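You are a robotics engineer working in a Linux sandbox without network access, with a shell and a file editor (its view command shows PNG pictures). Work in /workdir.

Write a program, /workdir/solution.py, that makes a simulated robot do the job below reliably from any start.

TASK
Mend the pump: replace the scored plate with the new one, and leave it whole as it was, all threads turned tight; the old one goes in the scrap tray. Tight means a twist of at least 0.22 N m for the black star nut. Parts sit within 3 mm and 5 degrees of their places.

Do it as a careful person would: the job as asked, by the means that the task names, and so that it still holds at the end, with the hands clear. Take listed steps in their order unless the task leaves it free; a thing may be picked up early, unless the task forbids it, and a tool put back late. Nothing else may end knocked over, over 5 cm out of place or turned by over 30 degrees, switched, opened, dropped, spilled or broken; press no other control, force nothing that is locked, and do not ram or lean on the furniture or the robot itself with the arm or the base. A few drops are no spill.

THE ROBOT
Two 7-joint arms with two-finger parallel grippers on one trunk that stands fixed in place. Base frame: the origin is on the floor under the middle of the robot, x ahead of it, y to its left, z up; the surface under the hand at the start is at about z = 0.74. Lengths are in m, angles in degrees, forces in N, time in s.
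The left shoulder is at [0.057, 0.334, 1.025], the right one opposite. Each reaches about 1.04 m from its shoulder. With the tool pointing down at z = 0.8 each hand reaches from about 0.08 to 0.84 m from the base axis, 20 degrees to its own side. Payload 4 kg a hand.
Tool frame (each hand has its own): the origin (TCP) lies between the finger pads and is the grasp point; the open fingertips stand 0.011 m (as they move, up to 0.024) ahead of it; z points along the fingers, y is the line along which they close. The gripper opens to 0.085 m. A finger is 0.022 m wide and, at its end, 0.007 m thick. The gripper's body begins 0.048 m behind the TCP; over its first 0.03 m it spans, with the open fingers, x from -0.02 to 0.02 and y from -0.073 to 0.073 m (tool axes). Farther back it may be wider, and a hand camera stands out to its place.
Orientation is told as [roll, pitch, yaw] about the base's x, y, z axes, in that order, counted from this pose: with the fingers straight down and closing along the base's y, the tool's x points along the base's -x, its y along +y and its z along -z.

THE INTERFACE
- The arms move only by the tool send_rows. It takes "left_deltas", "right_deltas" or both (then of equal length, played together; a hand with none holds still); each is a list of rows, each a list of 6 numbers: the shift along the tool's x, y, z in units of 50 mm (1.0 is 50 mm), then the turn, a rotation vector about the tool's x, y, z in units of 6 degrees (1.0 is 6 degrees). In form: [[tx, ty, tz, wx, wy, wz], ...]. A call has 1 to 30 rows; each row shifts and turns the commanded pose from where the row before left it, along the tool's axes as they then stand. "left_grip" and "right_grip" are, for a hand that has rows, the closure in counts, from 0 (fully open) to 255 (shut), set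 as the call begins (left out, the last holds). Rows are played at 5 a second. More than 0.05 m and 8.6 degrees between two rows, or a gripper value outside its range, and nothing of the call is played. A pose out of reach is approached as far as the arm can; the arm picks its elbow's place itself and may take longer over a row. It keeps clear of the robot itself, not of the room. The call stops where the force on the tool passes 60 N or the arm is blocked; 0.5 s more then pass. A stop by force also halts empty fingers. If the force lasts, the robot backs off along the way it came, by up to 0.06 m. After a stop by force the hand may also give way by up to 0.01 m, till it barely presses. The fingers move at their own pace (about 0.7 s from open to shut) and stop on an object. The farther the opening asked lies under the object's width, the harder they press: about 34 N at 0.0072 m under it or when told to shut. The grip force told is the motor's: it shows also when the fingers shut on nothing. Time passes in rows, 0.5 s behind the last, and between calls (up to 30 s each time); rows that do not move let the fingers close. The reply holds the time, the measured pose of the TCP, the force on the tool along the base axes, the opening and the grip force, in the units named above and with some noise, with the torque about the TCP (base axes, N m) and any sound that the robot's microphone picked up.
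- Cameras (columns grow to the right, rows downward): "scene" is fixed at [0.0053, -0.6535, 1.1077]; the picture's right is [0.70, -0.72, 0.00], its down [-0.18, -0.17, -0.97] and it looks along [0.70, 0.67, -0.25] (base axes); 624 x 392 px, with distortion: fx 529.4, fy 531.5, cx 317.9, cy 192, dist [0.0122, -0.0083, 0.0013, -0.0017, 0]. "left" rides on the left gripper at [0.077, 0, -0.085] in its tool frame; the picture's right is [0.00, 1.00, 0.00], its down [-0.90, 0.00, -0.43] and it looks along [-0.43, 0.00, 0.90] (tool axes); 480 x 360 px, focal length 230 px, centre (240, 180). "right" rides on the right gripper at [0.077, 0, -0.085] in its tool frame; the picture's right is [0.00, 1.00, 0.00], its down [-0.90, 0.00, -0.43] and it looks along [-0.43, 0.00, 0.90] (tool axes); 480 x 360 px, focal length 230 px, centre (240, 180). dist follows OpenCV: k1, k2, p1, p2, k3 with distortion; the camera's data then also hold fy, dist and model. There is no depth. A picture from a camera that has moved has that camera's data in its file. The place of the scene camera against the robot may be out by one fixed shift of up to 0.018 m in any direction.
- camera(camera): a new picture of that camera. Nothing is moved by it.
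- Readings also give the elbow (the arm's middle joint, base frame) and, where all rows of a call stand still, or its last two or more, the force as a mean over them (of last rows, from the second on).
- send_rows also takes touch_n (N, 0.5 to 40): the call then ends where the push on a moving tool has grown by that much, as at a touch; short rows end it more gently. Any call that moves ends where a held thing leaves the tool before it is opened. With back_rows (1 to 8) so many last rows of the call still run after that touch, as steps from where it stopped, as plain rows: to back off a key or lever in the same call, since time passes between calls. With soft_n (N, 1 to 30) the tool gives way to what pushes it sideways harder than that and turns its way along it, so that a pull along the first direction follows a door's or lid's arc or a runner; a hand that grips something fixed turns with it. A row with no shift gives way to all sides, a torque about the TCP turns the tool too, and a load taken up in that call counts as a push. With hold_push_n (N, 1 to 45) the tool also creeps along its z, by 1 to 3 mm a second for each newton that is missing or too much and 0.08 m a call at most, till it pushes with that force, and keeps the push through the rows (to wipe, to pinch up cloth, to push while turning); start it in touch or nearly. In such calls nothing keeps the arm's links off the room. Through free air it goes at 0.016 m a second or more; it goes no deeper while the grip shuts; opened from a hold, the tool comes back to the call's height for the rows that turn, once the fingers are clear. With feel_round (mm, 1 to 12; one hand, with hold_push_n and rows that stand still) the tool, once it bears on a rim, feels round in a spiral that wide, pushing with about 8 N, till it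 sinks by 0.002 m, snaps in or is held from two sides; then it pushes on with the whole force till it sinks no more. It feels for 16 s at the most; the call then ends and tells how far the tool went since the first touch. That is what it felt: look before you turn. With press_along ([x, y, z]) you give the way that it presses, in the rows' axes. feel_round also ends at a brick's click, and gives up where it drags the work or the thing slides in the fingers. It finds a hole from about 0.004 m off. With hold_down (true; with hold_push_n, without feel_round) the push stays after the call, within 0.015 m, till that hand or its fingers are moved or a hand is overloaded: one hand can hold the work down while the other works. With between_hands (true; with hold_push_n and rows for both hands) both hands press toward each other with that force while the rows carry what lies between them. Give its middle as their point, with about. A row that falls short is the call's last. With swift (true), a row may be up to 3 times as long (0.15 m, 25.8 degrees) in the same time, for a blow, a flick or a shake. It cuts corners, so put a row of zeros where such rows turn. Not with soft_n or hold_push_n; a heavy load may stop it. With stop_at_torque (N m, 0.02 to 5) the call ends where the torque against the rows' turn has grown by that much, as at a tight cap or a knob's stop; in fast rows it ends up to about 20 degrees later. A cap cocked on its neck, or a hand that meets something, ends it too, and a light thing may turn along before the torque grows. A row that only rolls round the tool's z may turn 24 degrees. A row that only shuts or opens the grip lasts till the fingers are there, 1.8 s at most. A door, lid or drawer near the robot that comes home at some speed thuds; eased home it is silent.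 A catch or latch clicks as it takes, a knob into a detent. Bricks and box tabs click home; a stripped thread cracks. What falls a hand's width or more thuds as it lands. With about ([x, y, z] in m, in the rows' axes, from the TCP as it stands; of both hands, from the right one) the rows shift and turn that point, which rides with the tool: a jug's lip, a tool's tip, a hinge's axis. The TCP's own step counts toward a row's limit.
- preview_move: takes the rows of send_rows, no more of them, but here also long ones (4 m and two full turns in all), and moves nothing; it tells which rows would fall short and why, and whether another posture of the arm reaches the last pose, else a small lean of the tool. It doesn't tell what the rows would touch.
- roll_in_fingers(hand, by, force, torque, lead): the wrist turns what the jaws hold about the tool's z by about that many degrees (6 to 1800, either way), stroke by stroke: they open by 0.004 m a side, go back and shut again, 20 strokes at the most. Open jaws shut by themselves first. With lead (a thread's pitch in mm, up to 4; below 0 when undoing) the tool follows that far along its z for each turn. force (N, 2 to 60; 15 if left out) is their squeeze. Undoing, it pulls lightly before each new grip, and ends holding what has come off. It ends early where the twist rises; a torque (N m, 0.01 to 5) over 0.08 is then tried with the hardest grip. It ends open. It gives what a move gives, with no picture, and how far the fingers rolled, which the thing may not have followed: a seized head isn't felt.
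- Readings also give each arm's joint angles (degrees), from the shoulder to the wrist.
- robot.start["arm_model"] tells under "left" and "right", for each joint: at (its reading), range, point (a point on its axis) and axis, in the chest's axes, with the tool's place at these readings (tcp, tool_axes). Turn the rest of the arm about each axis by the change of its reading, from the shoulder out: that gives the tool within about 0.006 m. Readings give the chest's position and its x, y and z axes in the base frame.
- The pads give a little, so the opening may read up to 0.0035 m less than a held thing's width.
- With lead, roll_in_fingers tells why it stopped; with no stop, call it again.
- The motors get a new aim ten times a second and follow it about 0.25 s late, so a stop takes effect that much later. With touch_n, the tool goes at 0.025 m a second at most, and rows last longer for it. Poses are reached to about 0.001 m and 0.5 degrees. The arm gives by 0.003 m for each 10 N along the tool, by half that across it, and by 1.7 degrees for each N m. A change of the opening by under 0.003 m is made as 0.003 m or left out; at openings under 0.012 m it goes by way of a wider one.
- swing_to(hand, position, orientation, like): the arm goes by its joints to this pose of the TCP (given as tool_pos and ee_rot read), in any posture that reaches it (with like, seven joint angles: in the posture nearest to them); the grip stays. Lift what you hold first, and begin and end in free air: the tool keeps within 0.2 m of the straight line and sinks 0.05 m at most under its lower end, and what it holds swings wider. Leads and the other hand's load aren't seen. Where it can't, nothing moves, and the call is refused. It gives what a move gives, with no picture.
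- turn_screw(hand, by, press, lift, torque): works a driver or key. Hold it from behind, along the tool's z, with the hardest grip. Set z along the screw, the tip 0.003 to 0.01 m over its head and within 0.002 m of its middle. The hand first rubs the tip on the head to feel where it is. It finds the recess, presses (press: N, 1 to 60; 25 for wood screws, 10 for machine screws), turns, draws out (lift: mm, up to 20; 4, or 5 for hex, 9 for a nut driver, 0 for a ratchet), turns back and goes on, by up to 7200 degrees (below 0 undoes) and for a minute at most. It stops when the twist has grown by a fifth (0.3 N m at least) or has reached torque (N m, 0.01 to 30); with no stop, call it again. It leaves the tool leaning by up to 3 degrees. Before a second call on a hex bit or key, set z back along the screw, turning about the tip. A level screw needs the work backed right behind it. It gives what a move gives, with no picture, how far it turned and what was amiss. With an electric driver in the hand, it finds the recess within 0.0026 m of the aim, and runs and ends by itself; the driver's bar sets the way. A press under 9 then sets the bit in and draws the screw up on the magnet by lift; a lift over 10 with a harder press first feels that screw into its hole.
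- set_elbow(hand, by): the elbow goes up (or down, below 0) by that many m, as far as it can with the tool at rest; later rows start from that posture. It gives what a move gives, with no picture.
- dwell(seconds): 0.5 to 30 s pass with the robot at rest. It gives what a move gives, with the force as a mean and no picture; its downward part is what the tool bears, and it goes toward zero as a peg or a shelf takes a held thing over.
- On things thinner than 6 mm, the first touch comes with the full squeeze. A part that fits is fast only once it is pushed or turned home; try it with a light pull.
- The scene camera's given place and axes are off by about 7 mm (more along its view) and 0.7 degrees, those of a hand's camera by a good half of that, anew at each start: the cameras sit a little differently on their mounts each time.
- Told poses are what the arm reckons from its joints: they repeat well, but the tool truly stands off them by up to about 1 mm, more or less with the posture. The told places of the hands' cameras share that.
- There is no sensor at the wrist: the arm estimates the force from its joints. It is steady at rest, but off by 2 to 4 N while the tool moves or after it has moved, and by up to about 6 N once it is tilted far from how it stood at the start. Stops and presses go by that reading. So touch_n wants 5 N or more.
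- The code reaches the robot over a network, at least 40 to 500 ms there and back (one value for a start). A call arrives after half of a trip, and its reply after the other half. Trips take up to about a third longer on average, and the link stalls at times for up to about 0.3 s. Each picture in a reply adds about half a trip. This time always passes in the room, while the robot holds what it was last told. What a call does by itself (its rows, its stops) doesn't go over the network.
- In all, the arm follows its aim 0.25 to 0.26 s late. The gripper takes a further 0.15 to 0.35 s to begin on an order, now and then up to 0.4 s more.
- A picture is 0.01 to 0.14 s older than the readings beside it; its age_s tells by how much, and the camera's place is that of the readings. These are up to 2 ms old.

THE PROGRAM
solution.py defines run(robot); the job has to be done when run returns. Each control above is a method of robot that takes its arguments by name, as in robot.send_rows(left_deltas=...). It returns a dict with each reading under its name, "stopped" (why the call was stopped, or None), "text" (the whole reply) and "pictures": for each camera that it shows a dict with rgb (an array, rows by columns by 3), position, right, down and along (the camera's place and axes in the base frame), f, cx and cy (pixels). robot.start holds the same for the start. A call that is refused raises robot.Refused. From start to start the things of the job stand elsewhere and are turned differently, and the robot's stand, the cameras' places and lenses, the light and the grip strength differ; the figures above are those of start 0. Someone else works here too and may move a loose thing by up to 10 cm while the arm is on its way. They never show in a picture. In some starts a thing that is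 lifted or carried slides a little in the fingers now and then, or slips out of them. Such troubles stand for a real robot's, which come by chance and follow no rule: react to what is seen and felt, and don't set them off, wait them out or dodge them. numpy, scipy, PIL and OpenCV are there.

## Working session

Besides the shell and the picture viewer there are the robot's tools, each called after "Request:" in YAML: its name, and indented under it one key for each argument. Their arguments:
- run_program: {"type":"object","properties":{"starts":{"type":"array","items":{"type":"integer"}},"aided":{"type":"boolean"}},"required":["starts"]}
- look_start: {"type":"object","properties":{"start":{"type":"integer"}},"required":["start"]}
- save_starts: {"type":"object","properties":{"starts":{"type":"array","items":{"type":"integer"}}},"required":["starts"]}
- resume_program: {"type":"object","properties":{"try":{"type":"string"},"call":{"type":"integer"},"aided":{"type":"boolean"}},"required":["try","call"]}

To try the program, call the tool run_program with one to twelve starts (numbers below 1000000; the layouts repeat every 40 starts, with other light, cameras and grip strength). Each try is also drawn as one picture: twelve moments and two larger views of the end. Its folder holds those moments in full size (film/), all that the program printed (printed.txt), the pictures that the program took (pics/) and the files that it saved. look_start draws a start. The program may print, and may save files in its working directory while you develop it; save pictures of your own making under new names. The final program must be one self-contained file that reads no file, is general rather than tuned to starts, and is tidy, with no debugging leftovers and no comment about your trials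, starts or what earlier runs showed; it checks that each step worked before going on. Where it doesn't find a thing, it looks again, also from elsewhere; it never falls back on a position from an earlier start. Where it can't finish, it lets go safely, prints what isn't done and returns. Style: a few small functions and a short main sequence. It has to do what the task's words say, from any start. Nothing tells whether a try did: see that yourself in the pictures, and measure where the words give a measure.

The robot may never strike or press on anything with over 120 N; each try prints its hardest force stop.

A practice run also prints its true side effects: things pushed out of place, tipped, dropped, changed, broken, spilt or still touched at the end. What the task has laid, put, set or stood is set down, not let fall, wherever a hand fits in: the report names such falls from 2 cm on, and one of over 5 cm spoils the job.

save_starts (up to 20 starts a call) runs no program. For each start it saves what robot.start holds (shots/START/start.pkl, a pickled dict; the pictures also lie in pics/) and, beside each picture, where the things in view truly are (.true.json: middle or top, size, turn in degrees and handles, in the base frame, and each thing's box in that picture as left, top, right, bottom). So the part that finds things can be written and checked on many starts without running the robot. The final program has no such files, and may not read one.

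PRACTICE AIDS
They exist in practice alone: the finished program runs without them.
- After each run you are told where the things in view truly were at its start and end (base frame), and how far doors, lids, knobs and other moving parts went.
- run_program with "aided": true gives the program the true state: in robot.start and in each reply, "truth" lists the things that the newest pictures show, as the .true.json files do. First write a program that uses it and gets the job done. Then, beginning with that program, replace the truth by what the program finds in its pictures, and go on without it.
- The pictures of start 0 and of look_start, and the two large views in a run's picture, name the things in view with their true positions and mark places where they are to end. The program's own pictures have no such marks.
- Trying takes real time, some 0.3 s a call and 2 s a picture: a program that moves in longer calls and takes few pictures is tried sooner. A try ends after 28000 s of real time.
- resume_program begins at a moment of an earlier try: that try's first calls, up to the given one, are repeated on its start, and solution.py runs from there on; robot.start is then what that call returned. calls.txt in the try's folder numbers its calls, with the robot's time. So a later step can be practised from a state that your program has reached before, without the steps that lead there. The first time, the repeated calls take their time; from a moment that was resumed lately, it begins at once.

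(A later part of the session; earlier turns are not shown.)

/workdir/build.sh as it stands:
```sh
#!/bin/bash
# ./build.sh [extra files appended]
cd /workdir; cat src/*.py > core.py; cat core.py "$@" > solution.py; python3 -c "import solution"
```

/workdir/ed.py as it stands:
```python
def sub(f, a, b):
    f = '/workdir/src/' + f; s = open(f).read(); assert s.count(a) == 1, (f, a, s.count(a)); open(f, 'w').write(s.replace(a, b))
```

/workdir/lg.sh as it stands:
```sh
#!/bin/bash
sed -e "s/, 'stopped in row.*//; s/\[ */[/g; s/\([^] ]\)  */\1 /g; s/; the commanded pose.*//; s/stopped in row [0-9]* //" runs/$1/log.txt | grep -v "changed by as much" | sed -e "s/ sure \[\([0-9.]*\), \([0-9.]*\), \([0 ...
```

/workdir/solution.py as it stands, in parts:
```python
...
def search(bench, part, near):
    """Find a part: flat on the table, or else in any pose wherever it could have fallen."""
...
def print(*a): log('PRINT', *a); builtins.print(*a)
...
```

```bash
cd /workdir; ./lg.sh 032_start38 170 | head -50; grep "'lead': 1," runs/032_start38/log.txt | sed "s/roll_in.*0.4} //" | cut -c1-170
```

```text
[0 c0] inspect star nut [461.3 91.5 752. ] y0.0 t0.0
[834 c29] > inspect True
[834 c29] handle star nut left None
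[834 c29]  drag left [465.6 90.2 755.2] y79.8 t89.1
[854 c33]  > drag [417.3 103.1 755.2] y79.8 t89.1
[854 c33]  !! fetch Lost('it had to be moved for a grip')
[856 c34]  search star nut
[870 c45]   > look left star nut True v11 [432.1 96.4 755.2] y12.4 t0.0 s1.9,1.9 err[-0.9 0.4 -0.8]
[870 c45]  > search [432.1 96.4 755.2] y12.4 t0.0 err[-0.9 0.4 -0.8]
[870 c45] handle star nut left seat
[878 c52]  > look left star nut True v13 [459.3 270.6 755.1] y91.0 t0.0 s1.88,1.91 err[-0.7 -0.4 -0.9]
[878 c52]  pick left grip [0. 0. 9.2] y91 open 48
[888 c59]  > pick gap 32.8
[894 c62]  > look_in_hand v14 [1.52, 1.51] gap 32.8 [0.5 -0. -9.4] y0.1 t0.1
[899 c66]  > lower above 5.5 off [0.3 0.4] yaw 0.2 F [-0.3 -0.2 2. ]
[1117 c78]  > look left star nut True v16 [689.6 20.4 870. ] y79.5 t0.0 s1.65,1.64 err[-0.4 0.4 -1. ]
[1117 c78] handle star nut left seat
[1126 c85]  > look left star nut True v18 [431.8 96.2 755.3] y12.5 t0.0 s1.84,1.84 err[-1.2 0.2 -0.7]
[1126 c85]  pick left grip [0. 0. 9.2] y72 open 48
[1136 c92]  > pick gap 32.8
[1141 c95]  > look_in_hand v19 [1.63, 1.63] gap 32.3 [0.8 0.1 -9.4] y-3.2 t0.2
[1146 c99]  > lower above 5.7 off [0.4 0.5] yaw 0.1 F [-0.6 -0.2 2. ]
[1362 c111]  > look left star nut True v21 [689.4 120. 870.7] y79.6 t0.0 s1.76,1.79 err[-0.6 0. -0.3]
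[1369 c113] END
[962 c67]    * {'fingers rolled': 790.0, 'strokes': 5}
[1023 c68]    * {'fingers rolled': 710.0, 'strokes': 5}
[1094 c69]    * {'stopped': 'the twist at the wrist rose to the torque asked for', 'fingers rolled': 681.0, 'strokes': 6}
[1108 c70]    * {'stopped': 'the twist at the wrist rose to the torque asked for', 'fingers rolled': 22.0, 'strokes': 2}
[1208 c100]    * {'fingers rolled': 790.0, 'strokes': 5}
[1270 c101]    * {'fingers rolled': 720.0, 'strokes': 5}
[1341 c102]    * {'stopped': 'the twist at the wrist rose to the torque asked for', 'fingers rolled': 656.0, 'strokes': 6}
[1354 c103]    * {'stopped': 'the twist at the wrist rose to the torque asked for', 'fingers rolled': 1.0, 'strokes': 2}
```

```bash
cd /workdir; ./build.sh; wc -l solution.py; python3 - <<'E'
import ast,re,collections
src=open('solution.py').read(); t=ast.parse(src)
words=collections.Counter(re.findall(r'[A-Za-z_]\w*',src))
names=[n.name for n in ast.walk(t) if isinstance(n,(ast.FunctionDef,ast.ClassDef))]
for n in t.body:
    if isinstance(n,ast.Assign): names+=[x.id for tg in n.targets for x in ast.walk(tg) if isinstance(x,ast.Name)]
    if isinstance(n,(ast.Import,ast.ImportFrom)): names+=[a.asname or a.name for a in n.names]
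print('unused:',[n for n in names if words[n]<2])
print('longest line',max(map(len,src.splitlines())))
print('longest functions',sorted(((n.end_lineno-n.lineno+1,n.name) for n in ast.walk(t) if isinstance(n,ast.FunctionDef)),reverse=True)[:6])
print([l.strip() for l in src.splitlines() if re.search(r'open\(|pickle|truth|print\(|start\b',l)])
E
grep -n "#" solution.py | grep -v -- "-----"; sed -n '/^def undo/,/^def fetch/p;/^def seat/,/^# ---/p' solution.py
```

```text
1203 solution.py
unused: ['run', '__post_init__']
longest line 121
longest functions [(25, 'scan'), (22, 'seat'), (21, 'drag'), (20, 'turn_over'), (19, 'run'), (19, 'plan_grip')]
['self.robot, self.side, self.reply = robot, side, robot.start', 'start = self.numbers(self.tool, self.sign * (150 - self.reading("joint angles")[6]))', 'count = int(max(norm((end - start)[:3]) / step, norm((end - start)[3:]) / 7)) + 2', 'return [twist(n[:3], np.radians([*n[3:5], 0])) @ pose(yaw=n[5]) @ DOWN for n in np.linspace(start, end, count)]', 'frame, sure = max((part.fit([view], start, HELD) for start in (thought, guess)), key=lambda fit: fit[1])', 'print(f"The {arm.side} hand is not clear: {trouble}.")', 'print("The pump is mended.")', 'print(f"Not done: {trouble}.")']
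92:    width: float   # between the jaws
94:    period: float  # the turn after which it looks the same
97:    boss: float = 0  # how much of the height is a narrower stem underneath
126:# How freely a fit may shift a pose along, and turn it about, its own axes.
132:GLARE = 0.3  # pixels by which bright faces may seem to grow
367:    REACH = 0.731  # from the shoulder to the wrist
368:    WRIST = 0.31   # from the wrist to the tool's origin
376:        self.part = self.hold = None  # what the jaws hold, and its pose in the tool's frame
515:# Things as upright boxes: the middle's x and y, half the length and width, and the height.
522:# Tool places for a look over the bench, for the left arm: position, yaw and pitch.
526:LOOSE = PLATE_TOP - 0.02  # a part whose top is lower is not on the pump
534:    least: float = 0.5       # the share of its edges that has to be seen
536:    inverted: bool = False   # a nut with its boss up
537:    home: np.ndarray = None  # its pose in the whole pump
538:    arm: Arm = None          # the arm that fits it there
659:        if arm.elbow_out():  # it may only come in once the hand has moved
890:TIGHT = 0.4  # N m at the wrist
1005:    middle = pose((0.44, bench.pump[1, 3] - 0.16, 0.87))  # there the left elbow stays clear of the wall
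def undo(arm, nut):
    """Unscrew a nut, unless a light pull shows that it only rests on its stud."""
    if not nut.seated():
        arm.open_to(0)
        grip, pulled = arm.tool, raised(arm.tool, 0.005)
        arm.follow([grip, pulled], still=5)
        if (arm.tool - grip)[2, 3] > 0.003:
            return
        arm.follow([pulled, grip])
    if not any("come off" in roll(arm, by=-1800, lead=-1, force=30) for _ in range(5)):
        raise Lost("it did not come off its stud")


def tighten(arm):
    """Screw a nut down, and try it a second time; tells whether the twist rose to the mark."""
    arm.part, reached = None, 0
    for _ in range(6):
        if reached < 2:
            reached += "torque" in roll(arm, by=1800, lead=1, force=20, torque=TIGHT)
    arm.back_off(HOVER)
    return reached > 0


def pick(bench, arm, part, tool, gap):
    """Close on a part, undo it if it is a nut on its stud, and lift it clear."""
    arm.open_to(gap)
    bench.travel(arm, tool @ pose((0, 0, -HOVER)))
    if arm.feel_to(tool @ pose((0, 0, -0.02)), still=1) > 0.003 or arm.feel_to(tool) > 0.003:
        raise Lost("the fingers met something")
    hold = inv(arm.tool) @ part.pose
    hold = hold @ pose(yaw=-round(wrap(heading(DOWN @ hold)) / part.shape.period) * part.shape.period)
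    if part.shape is NUT and part.on_pegs():
        undo(arm, part)
    if not arm.shut_on(part, hold):
        raise Lost("the jaws missed it")
    on_pump = apart(part.pose, bench.pump) < 0.07 and part.pose[2, 3] > PLATE_TOP - 0.005
    arm.rise(0.004 + on_pump * over_pegs(part, arm.tool @ hold), 0.005)
    arm.rise(0.015 if on_pump else 0.03)


def turn_over(bench, giver):
    """Pass a nut to the other hand, face to face, which turns it over; gives the hand that has it."""
    part, taker = giver.part, bench.other_arm(giver)
    middle = pose((0.44, bench.pump[1, 3] - 0.16, 0.87))  # there the left elbow stays clear of the wall
    taker.open_to(0.052)
    for arm, side in ((giver, 0.02), (taker, 0.08)):
        upright = pose(yaw=40 + 40 * arm.sign) @ DOWN
        arm.follow(bench.route(arm, middle @ pose((0, 0.2 * arm.sign, 0)) @ upright))
        arm.move(middle @ pose((0, side * arm.sign, 0), roll=-90 * arm.sign) @ upright, still=2)
    if tilt(inv(giver.tool) @ taker.tool) < 3:
        top = apply(giver.tool @ giver.hold, (0, 0, NUT.boss - NUT.height))
        grip = pose(top - taker.tool[:3, 3]) @ taker.tool @ inv(DOWN) @ grip_on(NUT)
        taker.move(grip @ pose((0, 0, -0.025)), 0.01, still=2)
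        taker.feel_to(grip)
        if taker.shut_on(part, inv(grip_on(NUT))):
            giver.let_go(0.052)
            part.inverted = False
    holder = taker if taker.part else giver
    bench.other_arm(holder).back_off(HOVER)
    return holder


def fetch(bench, part, arm):
def seat(bench, arm):
    """Fit the held part in its place on the pump and look at it there, or else lift it off again."""
    part = arm.part
    free, allowed = over_pegs(part, part.home), 0.0073 if part.shape is NUT else 0.0025
    goal = carry_over(bench, arm, part.home, free + 0.015)
    above = lower(arm, goal, free + np.array([0.008, 0.004, 0.002]))
    for _ in range(4):
        if above > allowed:
            arm.send([[0.0] * 6] * 5, hold_push_n=10, feel_round=2.5)
            above = (arm.tool @ arm.hold - goal)[2, 3]
    if above > allowed:
        arm.rise(max(0, free - above) + 0.015, 0.005)
        return
    tight = True
    if part.shape is NUT:
        tight = tighten(arm)
    else:
        release(arm)
    part.pose = goal
    find(bench, part, arm)
    if part.seated() and not tight:
        raise Failed("a star nut did not get tight")


def handle(bench, part, arm, deliver, done):
    """Fetch a part and deliver it with an arm, by way of the table if need be, until that is done."""
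    for _ in range(12):
        try:
            holder = fetch(bench, part, arm)
            if part.inverted:
                holder = turn_over(bench, holder)
            elif deliver and holder is arm and holds_squarely(arm):
                deliver(bench, arm)
            if holder.part:
                park(bench, holder, [holder, arm])
        except Lost:
            for hand in bench.arms:
                if apart(hand.tool, hand.rest) > 0.03:
                    hand.back_off(HOVER)
            search(bench, part, part.pose)
        if done():
            return
    raise Failed(f"the {part.name} could not be put in its place")


# ---------------------------------------------------------------- the job
```

Request:
run_program:
  starts: [1000,1001,1002,1003,1004,1005,1006,1007,1008,1009,1010,1011]
  aided: false

```text
start 1000: the program ran to its end; ended at 1670 s after 508 calls; force stops 0; side effects: none; picture: runs/033_start1000/film.png
truly, at the start (base frame, m): new plate middle [0.512, 0.179, 0.745], turned 77.0 degrees; blue rotor middle [0.69, 0.087, 0.834], turned -90.0 degrees; blue rotor middle [0.69, 0.053, 0.834], turned -45.0 degrees; steel rotor housing middle [0.69, 0.07, 0.834], turned -90.0 degrees; clear pump cover middle [0.69, 0.07, 0.849], turned -90.0 degrees; black star nut middle [0.69, 0.12, 0.863], turned -90.0 degrees; black star nut middle [0.69, 0.02, 0.863], turned -90.0 degrees; scored plate middle [0.69, 0.07, 0.82], turned -90.0 degrees; pump scrap top [0.692, -0.203, 0.744], turned -73.0 degrees
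truly, at the end (base frame, m): new plate middle [0.691, 0.07, 0.82], turned 90.0 degrees; blue rotor middle [0.69, 0.088, 0.834], turned -90.0 degrees; blue rotor middle [0.69, 0.053, 0.834], turned -45.0 degrees; steel rotor housing middle [0.69, 0.07, 0.834], turned -90.0 degrees; clear pump cover middle [0.69, 0.071, 0.849], turned -90.0 degrees; black star nut middle [0.69, 0.12, 0.863], turned 42.0 degrees; black star nut middle [0.69, 0.02, 0.863], turned 42.0 degrees; scored plate middle [0.695, -0.203, 0.749], turned -73.0 degrees; scrap tray middle [0.692, -0.203, 0.755], turned -73.0 degrees
The pump is mended.

start 1001: the program ran to its end; ended at 1592 s after 489 calls; force stops 0; side effects: none; picture: runs/033_start1001/film.png
truly, at the start (base frame, m): new plate middle [0.451, 0.15, 0.745], turned -176.0 degrees; blue rotor middle [0.64, 0.037, 0.834], turned -90.0 degrees; blue rotor middle [0.64, 0.003, 0.834], turned -45.0 degrees; steel rotor housing middle [0.64, 0.02, 0.834], turned -90.0 degrees; clear pump cover middle [0.64, 0.02, 0.849], turned -90.0 degrees; black star nut middle [0.64, 0.07, 0.863], turned -90.0 degrees; black star nut middle [0.64, -0.03, 0.863], turned -90.0 degrees; scored plate middle [0.64, 0.02, 0.82], turned -90.0 degrees; pump scrap top [0.699, -0.233, 0.744], turned -50.0 degrees; scrap tray middle [0.699, -0.233, 0.755], turned -50.0 degrees
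truly, at the end (base frame, m): new plate middle [0.641, 0.02, 0.82], turned -90.0 degrees; blue rotor middle [0.64, 0.037, 0.834], turned -90.0 degrees; blue rotor middle [0.641, 0.003, 0.834], turned -45.0 degrees; steel rotor housing middle [0.64, 0.02, 0.834], turned -91.0 degrees; clear pump cover middle [0.64, 0.021, 0.849], turned -90.0 degrees; black star nut middle [0.64, 0.07, 0.863], turned 43.0 degrees; black star nut middle [0.64, -0.03, 0.863], turned 38.0 degrees; scored plate middle [0.702, -0.233, 0.749], turned -50.0 degrees; pump scrap top [0.699, -0.233, 0.744], turned -50.0 degrees; scrap tray middle [0.699, -0.233, 0.755], turned -50.0 degrees
The pump is mended.

start 1002: the program ran to its end; ended at 1610 s after 543 calls; force stops 0; side effects: none; picture: runs/033_start1002/film.png
truly, at the start (base frame, m): new plate middle [0.62, 0.239, 0.745], turned 157.0 degrees; blue rotor middle [0.64, 0.037, 0.834], turned -90.0 degrees; blue rotor middle [0.64, 0.003, 0.834], turned -45.0 degrees; steel rotor housing middle [0.64, 0.02, 0.834], turned -90.0 degrees; clear pump cover middle [0.64, 0.02, 0.849], turned -90.0 degrees; black star nut middle [0.64, 0.07, 0.863], turned -90.0 degrees; black star nut middle [0.64, -0.03, 0.863], turned -90.0 degrees; scored plate middle [0.64, 0.02, 0.82], turned -90.0 degrees; pump scrap top [0.588, -0.23, 0.744], turned -124.0 degrees; scrap tray middle [0.588, -0.23, 0.755], turned -124.0 degrees
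truly, at the end (base frame, m): new plate middle [0.64, 0.021, 0.82], turned 90.0 degrees; blue rotor middle [0.64, 0.038, 0.834], turned -90.0 degrees; blue rotor middle [0.64, 0.004, 0.834], turned -45.0 degrees; steel rotor housing middle [0.64, 0.021, 0.834], turned -90.0 degrees; clear pump cover middle [0.64, 0.021, 0.849], turned -90.0 degrees; black star nut middle [0.64, 0.07, 0.863], turned 49.0 degrees; black star nut middle [0.64, -0.03, 0.863], turned 47.0 degrees; scored plate middle [0.588, -0.229, 0.749], turned -124.0 degrees; pump scrap top [0.588, -0.23, 0.744], turned -124.0 degrees; scrap tray middle [0.588, -0.23, 0.755], turned -124.0 degrees
The pump is mended.

start 1003: the program ran to its end; ended at 1757 s after 602 calls; force stops 0; side effects: none; picture: runs/033_start1003/film.png
truly, at the start (base frame, m): new plate middle [0.679, 0.207, 0.745], turned -175.0 degrees; blue rotor middle [0.69, 0.087, 0.834], turned -90.0 degrees; blue rotor middle [0.69, 0.053, 0.834], turned -45.0 degrees; steel rotor housing middle [0.69, 0.07, 0.834], turned -90.0 degrees; clear pump cover middle [0.69, 0.07, 0.849], turned -90.0 degrees; black star nut middle [0.69, 0.12, 0.863], turned -90.0 degrees; black star nut middle [0.69, 0.02, 0.863], turned -90.0 degrees; scored plate middle [0.69, 0.07, 0.82], turned -90.0 degrees; pump scrap top [0.693, -0.204, 0.744], turned -59.0 degrees; scrap tray middle [0.693, -0.204, 0.755], turned -59.0 degrees
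truly, at the end (base frame, m): new plate middle [0.69, 0.071, 0.82], turned -90.0 degrees; blue rotor middle [0.69, 0.087, 0.834], turned 0.0 degrees; blue rotor middle [0.69, 0.053, 0.834], turned -45.0 degrees; steel rotor housing middle [0.69, 0.07, 0.834], turned -90.0 degrees; clear pump cover middle [0.69, 0.071, 0.849], turned -90.0 degrees; black star nut middle [0.69, 0.12, 0.863], turned 53.0 degrees; black star nut middle [0.69, 0.02, 0.863], turned 44.0 degrees; scored plate middle [0.695, -0.203, 0.749], turned -59.0 degrees; pump scrap top [0.693, -0.204, 0.744], turned -59.0 degrees; scrap tray middle [0.693, -0.204, 0.755], turned -59.0 degrees
The pump is mended.

start 1004: the program ran to its end; ended at 1537 s after 489 calls; force stops 0; side effects: none; picture: runs/033_start1004/film.png
truly, at the start (base frame, m): new plate middle [0.638, 0.167, 0.745], turned -67.0 degrees; blue rotor middle [0.69, -0.013, 0.834], turned -90.0 degrees; blue rotor middle [0.69, -0.047, 0.834], turned -45.0 degrees; steel rotor housing middle [0.69, -0.03, 0.834], turned -90.0 degrees; clear pump cover middle [0.69, -0.03, 0.849], turned -90.0 degrees; black star nut middle [0.69, 0.02, 0.863], turned -90.0 degrees; black star nut middle [0.69, -0.08, 0.863], turned -90.0 degrees; scored plate middle [0.69, -0.03, 0.82], turned -90.0 degrees; pump scrap top [0.634, -0.307, 0.744], turned -110.0 degrees
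truly, at the end (base frame, m): new plate middle [0.691, -0.03, 0.82], turned -90.0 degrees; blue rotor middle [0.69, -0.013, 0.834], turned -90.0 degrees; blue rotor middle [0.69, -0.047, 0.834], turned -45.0 degrees; steel rotor housing middle [0.69, -0.03, 0.834], turned -90.0 degrees; clear pump cover middle [0.69, -0.03, 0.849], turned -90.0 degrees; black star nut middle [0.69, 0.02, 0.863], turned 40.0 degrees; black star nut middle [0.69, -0.08, 0.863], turned -142.0 degrees; scored plate middle [0.633, -0.307, 0.749], turned -111.0 degrees; pump scrap top [0.634, -0.307, 0.744], turned -110.0 degrees; scrap tray middle [0.634, -0.307, 0.755], turned -110.0 degrees
The pump is mended.

start 1005: the program ran to its end; ended at 1500 s after 504 calls; force stops 0; side effects: none; picture: runs/033_start1005/film.png
truly, at the start (base frame, m): new plate middle [0.553, 0.224, 0.745], turned -54.0 degrees; blue rotor middle [0.69, 0.087, 0.834], turned -90.0 degrees; blue rotor middle [0.69, 0.053, 0.834], turned -45.0 degrees; steel rotor housing middle [0.69, 0.07, 0.834], turned -90.0 degrees; clear pump cover middle [0.69, 0.07, 0.849], turned -90.0 degrees; black star nut middle [0.69, 0.12, 0.863], turned -90.0 degrees; black star nut middle [0.69, 0.02, 0.863], turned -90.0 degrees; scored plate middle [0.69, 0.07, 0.82], turned -90.0 degrees; pump scrap top [0.688, -0.222, 0.744], turned -101.0 degrees; scrap tray middle [0.688, -0.222, 0.755], turned -101.0 degrees
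truly, at the end (base frame, m): new plate middle [0.69, 0.069, 0.82], turned -90.0 degrees; blue rotor middle [0.69, 0.087, 0.834], turned -90.0 degrees; blue rotor middle [0.69, 0.054, 0.834], turned 45.0 degrees; steel rotor housing middle [0.69, 0.07, 0.834], turned -90.0 degrees; clear pump cover middle [0.69, 0.071, 0.849], turned -90.0 degrees; black star nut middle [0.69, 0.12, 0.863], turned 43.0 degrees; black star nut middle [0.69, 0.02, 0.863], turned 40.0 degrees; scored plate middle [0.686, -0.223, 0.749], turned -101.0 degrees; pump scrap top [0.688, -0.222, 0.744], turned -101.0 degrees; scrap tray middle [0.688, -0.222, 0.755], turned -101.0 degrees
The pump is mended.

start 1006: the program ran to its end; ended at 1510 s after 465 calls; force stops 0; side effects: none; picture: runs/033_start1006/film.png
truly, at the start (base frame, m): new plate middle [0.61, 0.259, 0.745], turned 4.0 degrees; blue rotor middle [0.64, 0.087, 0.834], turned -90.0 degrees; blue rotor middle [0.64, 0.053, 0.834], turned -45.0 degrees; steel rotor housing middle [0.64, 0.07, 0.834], turned -90.0 degrees; clear pump cover middle [0.64, 0.07, 0.849], turned -90.0 degrees; black star nut middle [0.64, 0.12, 0.863], turned -90.0 degrees; black star nut middle [0.64, 0.02, 0.863], turned -90.0 degrees; scored plate middle [0.64, 0.07, 0.82], turned -90.0 degrees; pump scrap top [0.624, -0.171, 0.744], turned -56.0 degrees; scrap tray middle [0.624, -0.171, 0.755], turned -56.0 degrees
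truly, at the end (base frame, m): new plate middle [0.64, 0.071, 0.82], turned 90.0 degrees; blue rotor middle [0.64, 0.088, 0.834], turned -90.0 degrees; blue rotor middle [0.64, 0.054, 0.834], turned -45.0 degrees; steel rotor housing middle [0.64, 0.071, 0.834], turned -90.0 degrees; clear pump cover middle [0.64, 0.07, 0.849], turned -91.0 degrees; black star nut middle [0.64, 0.12, 0.863], turned 52.0 degrees; black star nut middle [0.64, 0.02, 0.863], turned 45.0 degrees; scored plate middle [0.624, -0.171, 0.749], turned -56.0 degrees; pump scrap top [0.625, -0.171, 0.744], turned -56.0 degrees; scrap tray middle [0.625, -0.171, 0.755], turned -56.0 degrees
The pump is mended.

start 1007: the program ran to its end; ended at 1516 s after 466 calls; force stops 0; side effects: none; picture: runs/033_start1007/film.png
truly, at the start (base frame, m): new plate middle [0.523, 0.094, 0.745], turned -127.0 degrees; blue rotor middle [0.64, -0.013, 0.834], turned -90.0 degrees; blue rotor middle [0.64, -0.047, 0.834], turned -45.0 degrees; steel rotor housing middle [0.64, -0.03, 0.834], turned -90.0 degrees; clear pump cover middle [0.64, -0.03, 0.849], turned -90.0 degrees; black star nut middle [0.64, 0.02, 0.863], turned -90.0 degrees; black star nut middle [0.64, -0.08, 0.863], turned -90.0 degrees; scored plate middle [0.64, -0.03, 0.82], turned -90.0 degrees; pump scrap top [0.662, -0.328, 0.744], turned -126.0 degrees; batter pump leaflet middle [0.851, 0.064, 0.873], turned -106.0 degrees
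truly, at the end (base frame, m): new plate middle [0.64, -0.03, 0.82], turned -90.0 degrees; blue rotor middle [0.64, -0.012, 0.834], turned -90.0 degrees; blue rotor middle [0.64, -0.046, 0.834], turned -45.0 degrees; steel rotor housing middle [0.64, -0.029, 0.834], turned -90.0 degrees; clear pump cover middle [0.64, -0.029, 0.849], turned -90.0 degrees; black star nut middle [0.64, 0.02, 0.863], turned 43.0 degrees; black star nut middle [0.64, -0.08, 0.863], turned -139.0 degrees; scored plate middle [0.663, -0.329, 0.749], turned -126.0 degrees; scrap tray middle [0.662, -0.328, 0.755], turned -126.0 degrees
The pump is mended.

start 1008: the program ran to its end; ended at 1579 s after 492 calls; force stops 0; side effects: none; picture: runs/033_start1008/film.png
truly, at the start (base frame, m): new plate middle [0.579, 0.208, 0.745], turned 38.0 degrees; blue rotor middle [0.69, 0.087, 0.834], turned -90.0 degrees; blue rotor middle [0.69, 0.053, 0.834], turned -45.0 degrees; steel rotor housing middle [0.69, 0.07, 0.834], turned -90.0 degrees; clear pump cover middle [0.69, 0.07, 0.849], turned -90.0 degrees; black star nut middle [0.69, 0.12, 0.863], turned -90.0 degrees; black star nut middle [0.69, 0.02, 0.863], turned -90.0 degrees; scored plate middle [0.69, 0.07, 0.82], turned -90.0 degrees; pump scrap top [0.651, -0.164, 0.744], turned -81.0 degrees; scrap tray middle [0.651, -0.164, 0.755], turned -81.0 degrees
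truly, at the end (base frame, m): new plate middle [0.69, 0.07, 0.82], turned 90.0 degrees; blue rotor middle [0.69, 0.087, 0.834], turned -90.0 degrees; blue rotor middle [0.69, 0.053, 0.834], turned -45.0 degrees; steel rotor housing middle [0.691, 0.07, 0.834], turned -90.0 degrees; clear pump cover middle [0.69, 0.07, 0.849], turned -90.0 degrees; black star nut middle [0.69, 0.12, 0.863], turned 53.0 degrees; black star nut middle [0.69, 0.02, 0.863], turned 48.0 degrees; scored plate middle [0.65, -0.165, 0.749], turned -81.0 degrees; scrap tray middle [0.651, -0.164, 0.755], turned -81.0 degrees
The pump is mended.

start 1009: the program ran to its end; ended at 1502 s after 498 calls; force stops 0; side effects: none; picture: runs/033_start1009/film.png
truly, at the start (base frame, m): new plate middle [0.671, 0.218, 0.745], turned 174.0 degrees; blue rotor middle [0.64, -0.013, 0.834], turned -90.0 degrees; blue rotor middle [0.64, -0.047, 0.834], turned -45.0 degrees; steel rotor housing middle [0.64, -0.03, 0.834], turned -90.0 degrees; clear pump cover middle [0.64, -0.03, 0.849], turned -90.0 degrees; black star nut middle [0.64, 0.02, 0.863], turned -90.0 degrees; black star nut middle [0.64, -0.08, 0.863], turned -90.0 degrees; scored plate middle [0.64, -0.03, 0.82], turned -90.0 degrees; pump scrap top [0.603, -0.286, 0.744], turned -75.0 degrees; scrap tray middle [0.603, -0.286, 0.755], turned -75.0 degrees
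truly, at the end (base frame, m): new plate middle [0.64, -0.029, 0.82], turned -90.0 degrees; blue rotor middle [0.64, -0.013, 0.834], turned -90.0 degrees; blue rotor middle [0.64, -0.047, 0.834], turned -45.0 degrees; steel rotor housing middle [0.64, -0.03, 0.834], turned -90.0 degrees; clear pump cover middle [0.64, -0.03, 0.849], turned -90.0 degrees; black star nut middle [0.64, 0.02, 0.863], turned 45.0 degrees; black star nut middle [0.64, -0.08, 0.863], turned -143.0 degrees; scored plate middle [0.604, -0.286, 0.749], turned -75.0 degrees; pump scrap top [0.603, -0.286, 0.744], turned -75.0 degrees; scrap tray middle [0.603, -0.286, 0.755], turned -75.0 degrees
The pump is mended.

start 1010: the program ran to its end; ended at 1466 s after 476 calls; force stops 0; side effects: none; picture: runs/033_start1010/film.png
truly, at the start (base frame, m): new plate middle [0.572, 0.244, 0.745], turned -180.0 degrees; blue rotor middle [0.64, 0.037, 0.834], turned -90.0 degrees; blue rotor middle [0.64, 0.003, 0.834], turned -45.0 degrees; steel rotor housing middle [0.64, 0.02, 0.834], turned -90.0 degrees; clear pump cover middle [0.64, 0.02, 0.849], turned -90.0 degrees; black star nut middle [0.64, 0.07, 0.863], turned -90.0 degrees; black star nut middle [0.64, -0.03, 0.863], turned -90.0 degrees; scored plate middle [0.64, 0.02, 0.82], turned -90.0 degrees; pump scrap top [0.669, -0.249, 0.744], turned -58.0 degrees; scrap tray middle [0.669, -0.249, 0.755], turned -58.0 degrees
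truly, at the end (base frame, m): new plate middle [0.64, 0.02, 0.82], turned -90.0 degrees; blue rotor middle [0.64, 0.038, 0.834], turned -90.0 degrees; blue rotor middle [0.64, 0.004, 0.834], turned -44.0 degrees; steel rotor housing middle [0.64, 0.021, 0.834], turned -90.0 degrees; clear pump cover middle [0.64, 0.021, 0.849], turned -90.0 degrees; black star nut middle [0.64, 0.07, 0.863], turned 41.0 degrees; black star nut middle [0.64, -0.03, 0.863], turned 42.0 degrees; scored plate middle [0.67, -0.248, 0.749], turned -58.0 degrees; pump scrap top [0.669, -0.249, 0.744], turned -58.0 degrees; scrap tray middle [0.669, -0.249, 0.755], turned -58.0 degrees
The pump is mended.

start 1011: the program ran to its end; ended at 1968 s after 650 calls; force stops 0; side effects: none; picture: runs/033_start1011/film.png
truly, at the start (base frame, m): new plate middle [0.644, 0.202, 0.745], turned -160.0 degrees; blue rotor middle [0.64, 0.037, 0.834], turned -90.0 degrees; blue rotor middle [0.64, 0.003, 0.834], turned -45.0 degrees; steel rotor housing middle [0.64, 0.02, 0.834], turned -90.0 degrees; clear pump cover middle [0.64, 0.02, 0.849], turned -90.0 degrees; black star nut middle [0.64, 0.07, 0.863], turned -90.0 degrees; black star nut middle [0.64, -0.03, 0.863], turned -90.0 degrees; scored plate middle [0.64, 0.02, 0.82], turned -90.0 degrees; pump scrap top [0.793, -0.243, 0.744], turned -99.0 degrees; batter pump leaflet middle [0.866, 0.085, 0.873], turned -90.0 degrees
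truly, at the end (base frame, m): new plate middle [0.64, 0.02, 0.82], turned -90.0 degrees; blue rotor middle [0.64, 0.038, 0.834], turned -90.0 degrees; blue rotor middle [0.64, 0.003, 0.834], turned -44.0 degrees; steel rotor housing middle [0.641, 0.021, 0.834], turned -90.0 degrees; clear pump cover middle [0.639, 0.02, 0.849], turned -90.0 degrees; black star nut middle [0.64, 0.07, 0.863], turned 46.0 degrees; black star nut middle [0.64, -0.03, 0.863], turned 41.0 degrees; scored plate middle [0.792, -0.245, 0.749], turned -98.0 degrees; pump scrap top [0.793, -0.243, 0.744], turned -99.0 degrees
The pump is mended.
```

```bash
cd /workdir; cp solution.py old/solution_run033.py; python3 - <<'E'
from ed import sub
sub('f_skills.py','''        except Lost:
            for hand in bench.arms:
''','''        except Lost as trouble:
            print(f"Looking for the {part.name} again: {trouble}.")
            for hand in bench.arms:
''')
E
./build.sh; diff old/solution_run033.py solution.py
```

```text
1136c1136,1137
<         except Lost:
---
>         except Lost as trouble:
>             print(f"Looking for the {part.name} again: {trouble}.")
```

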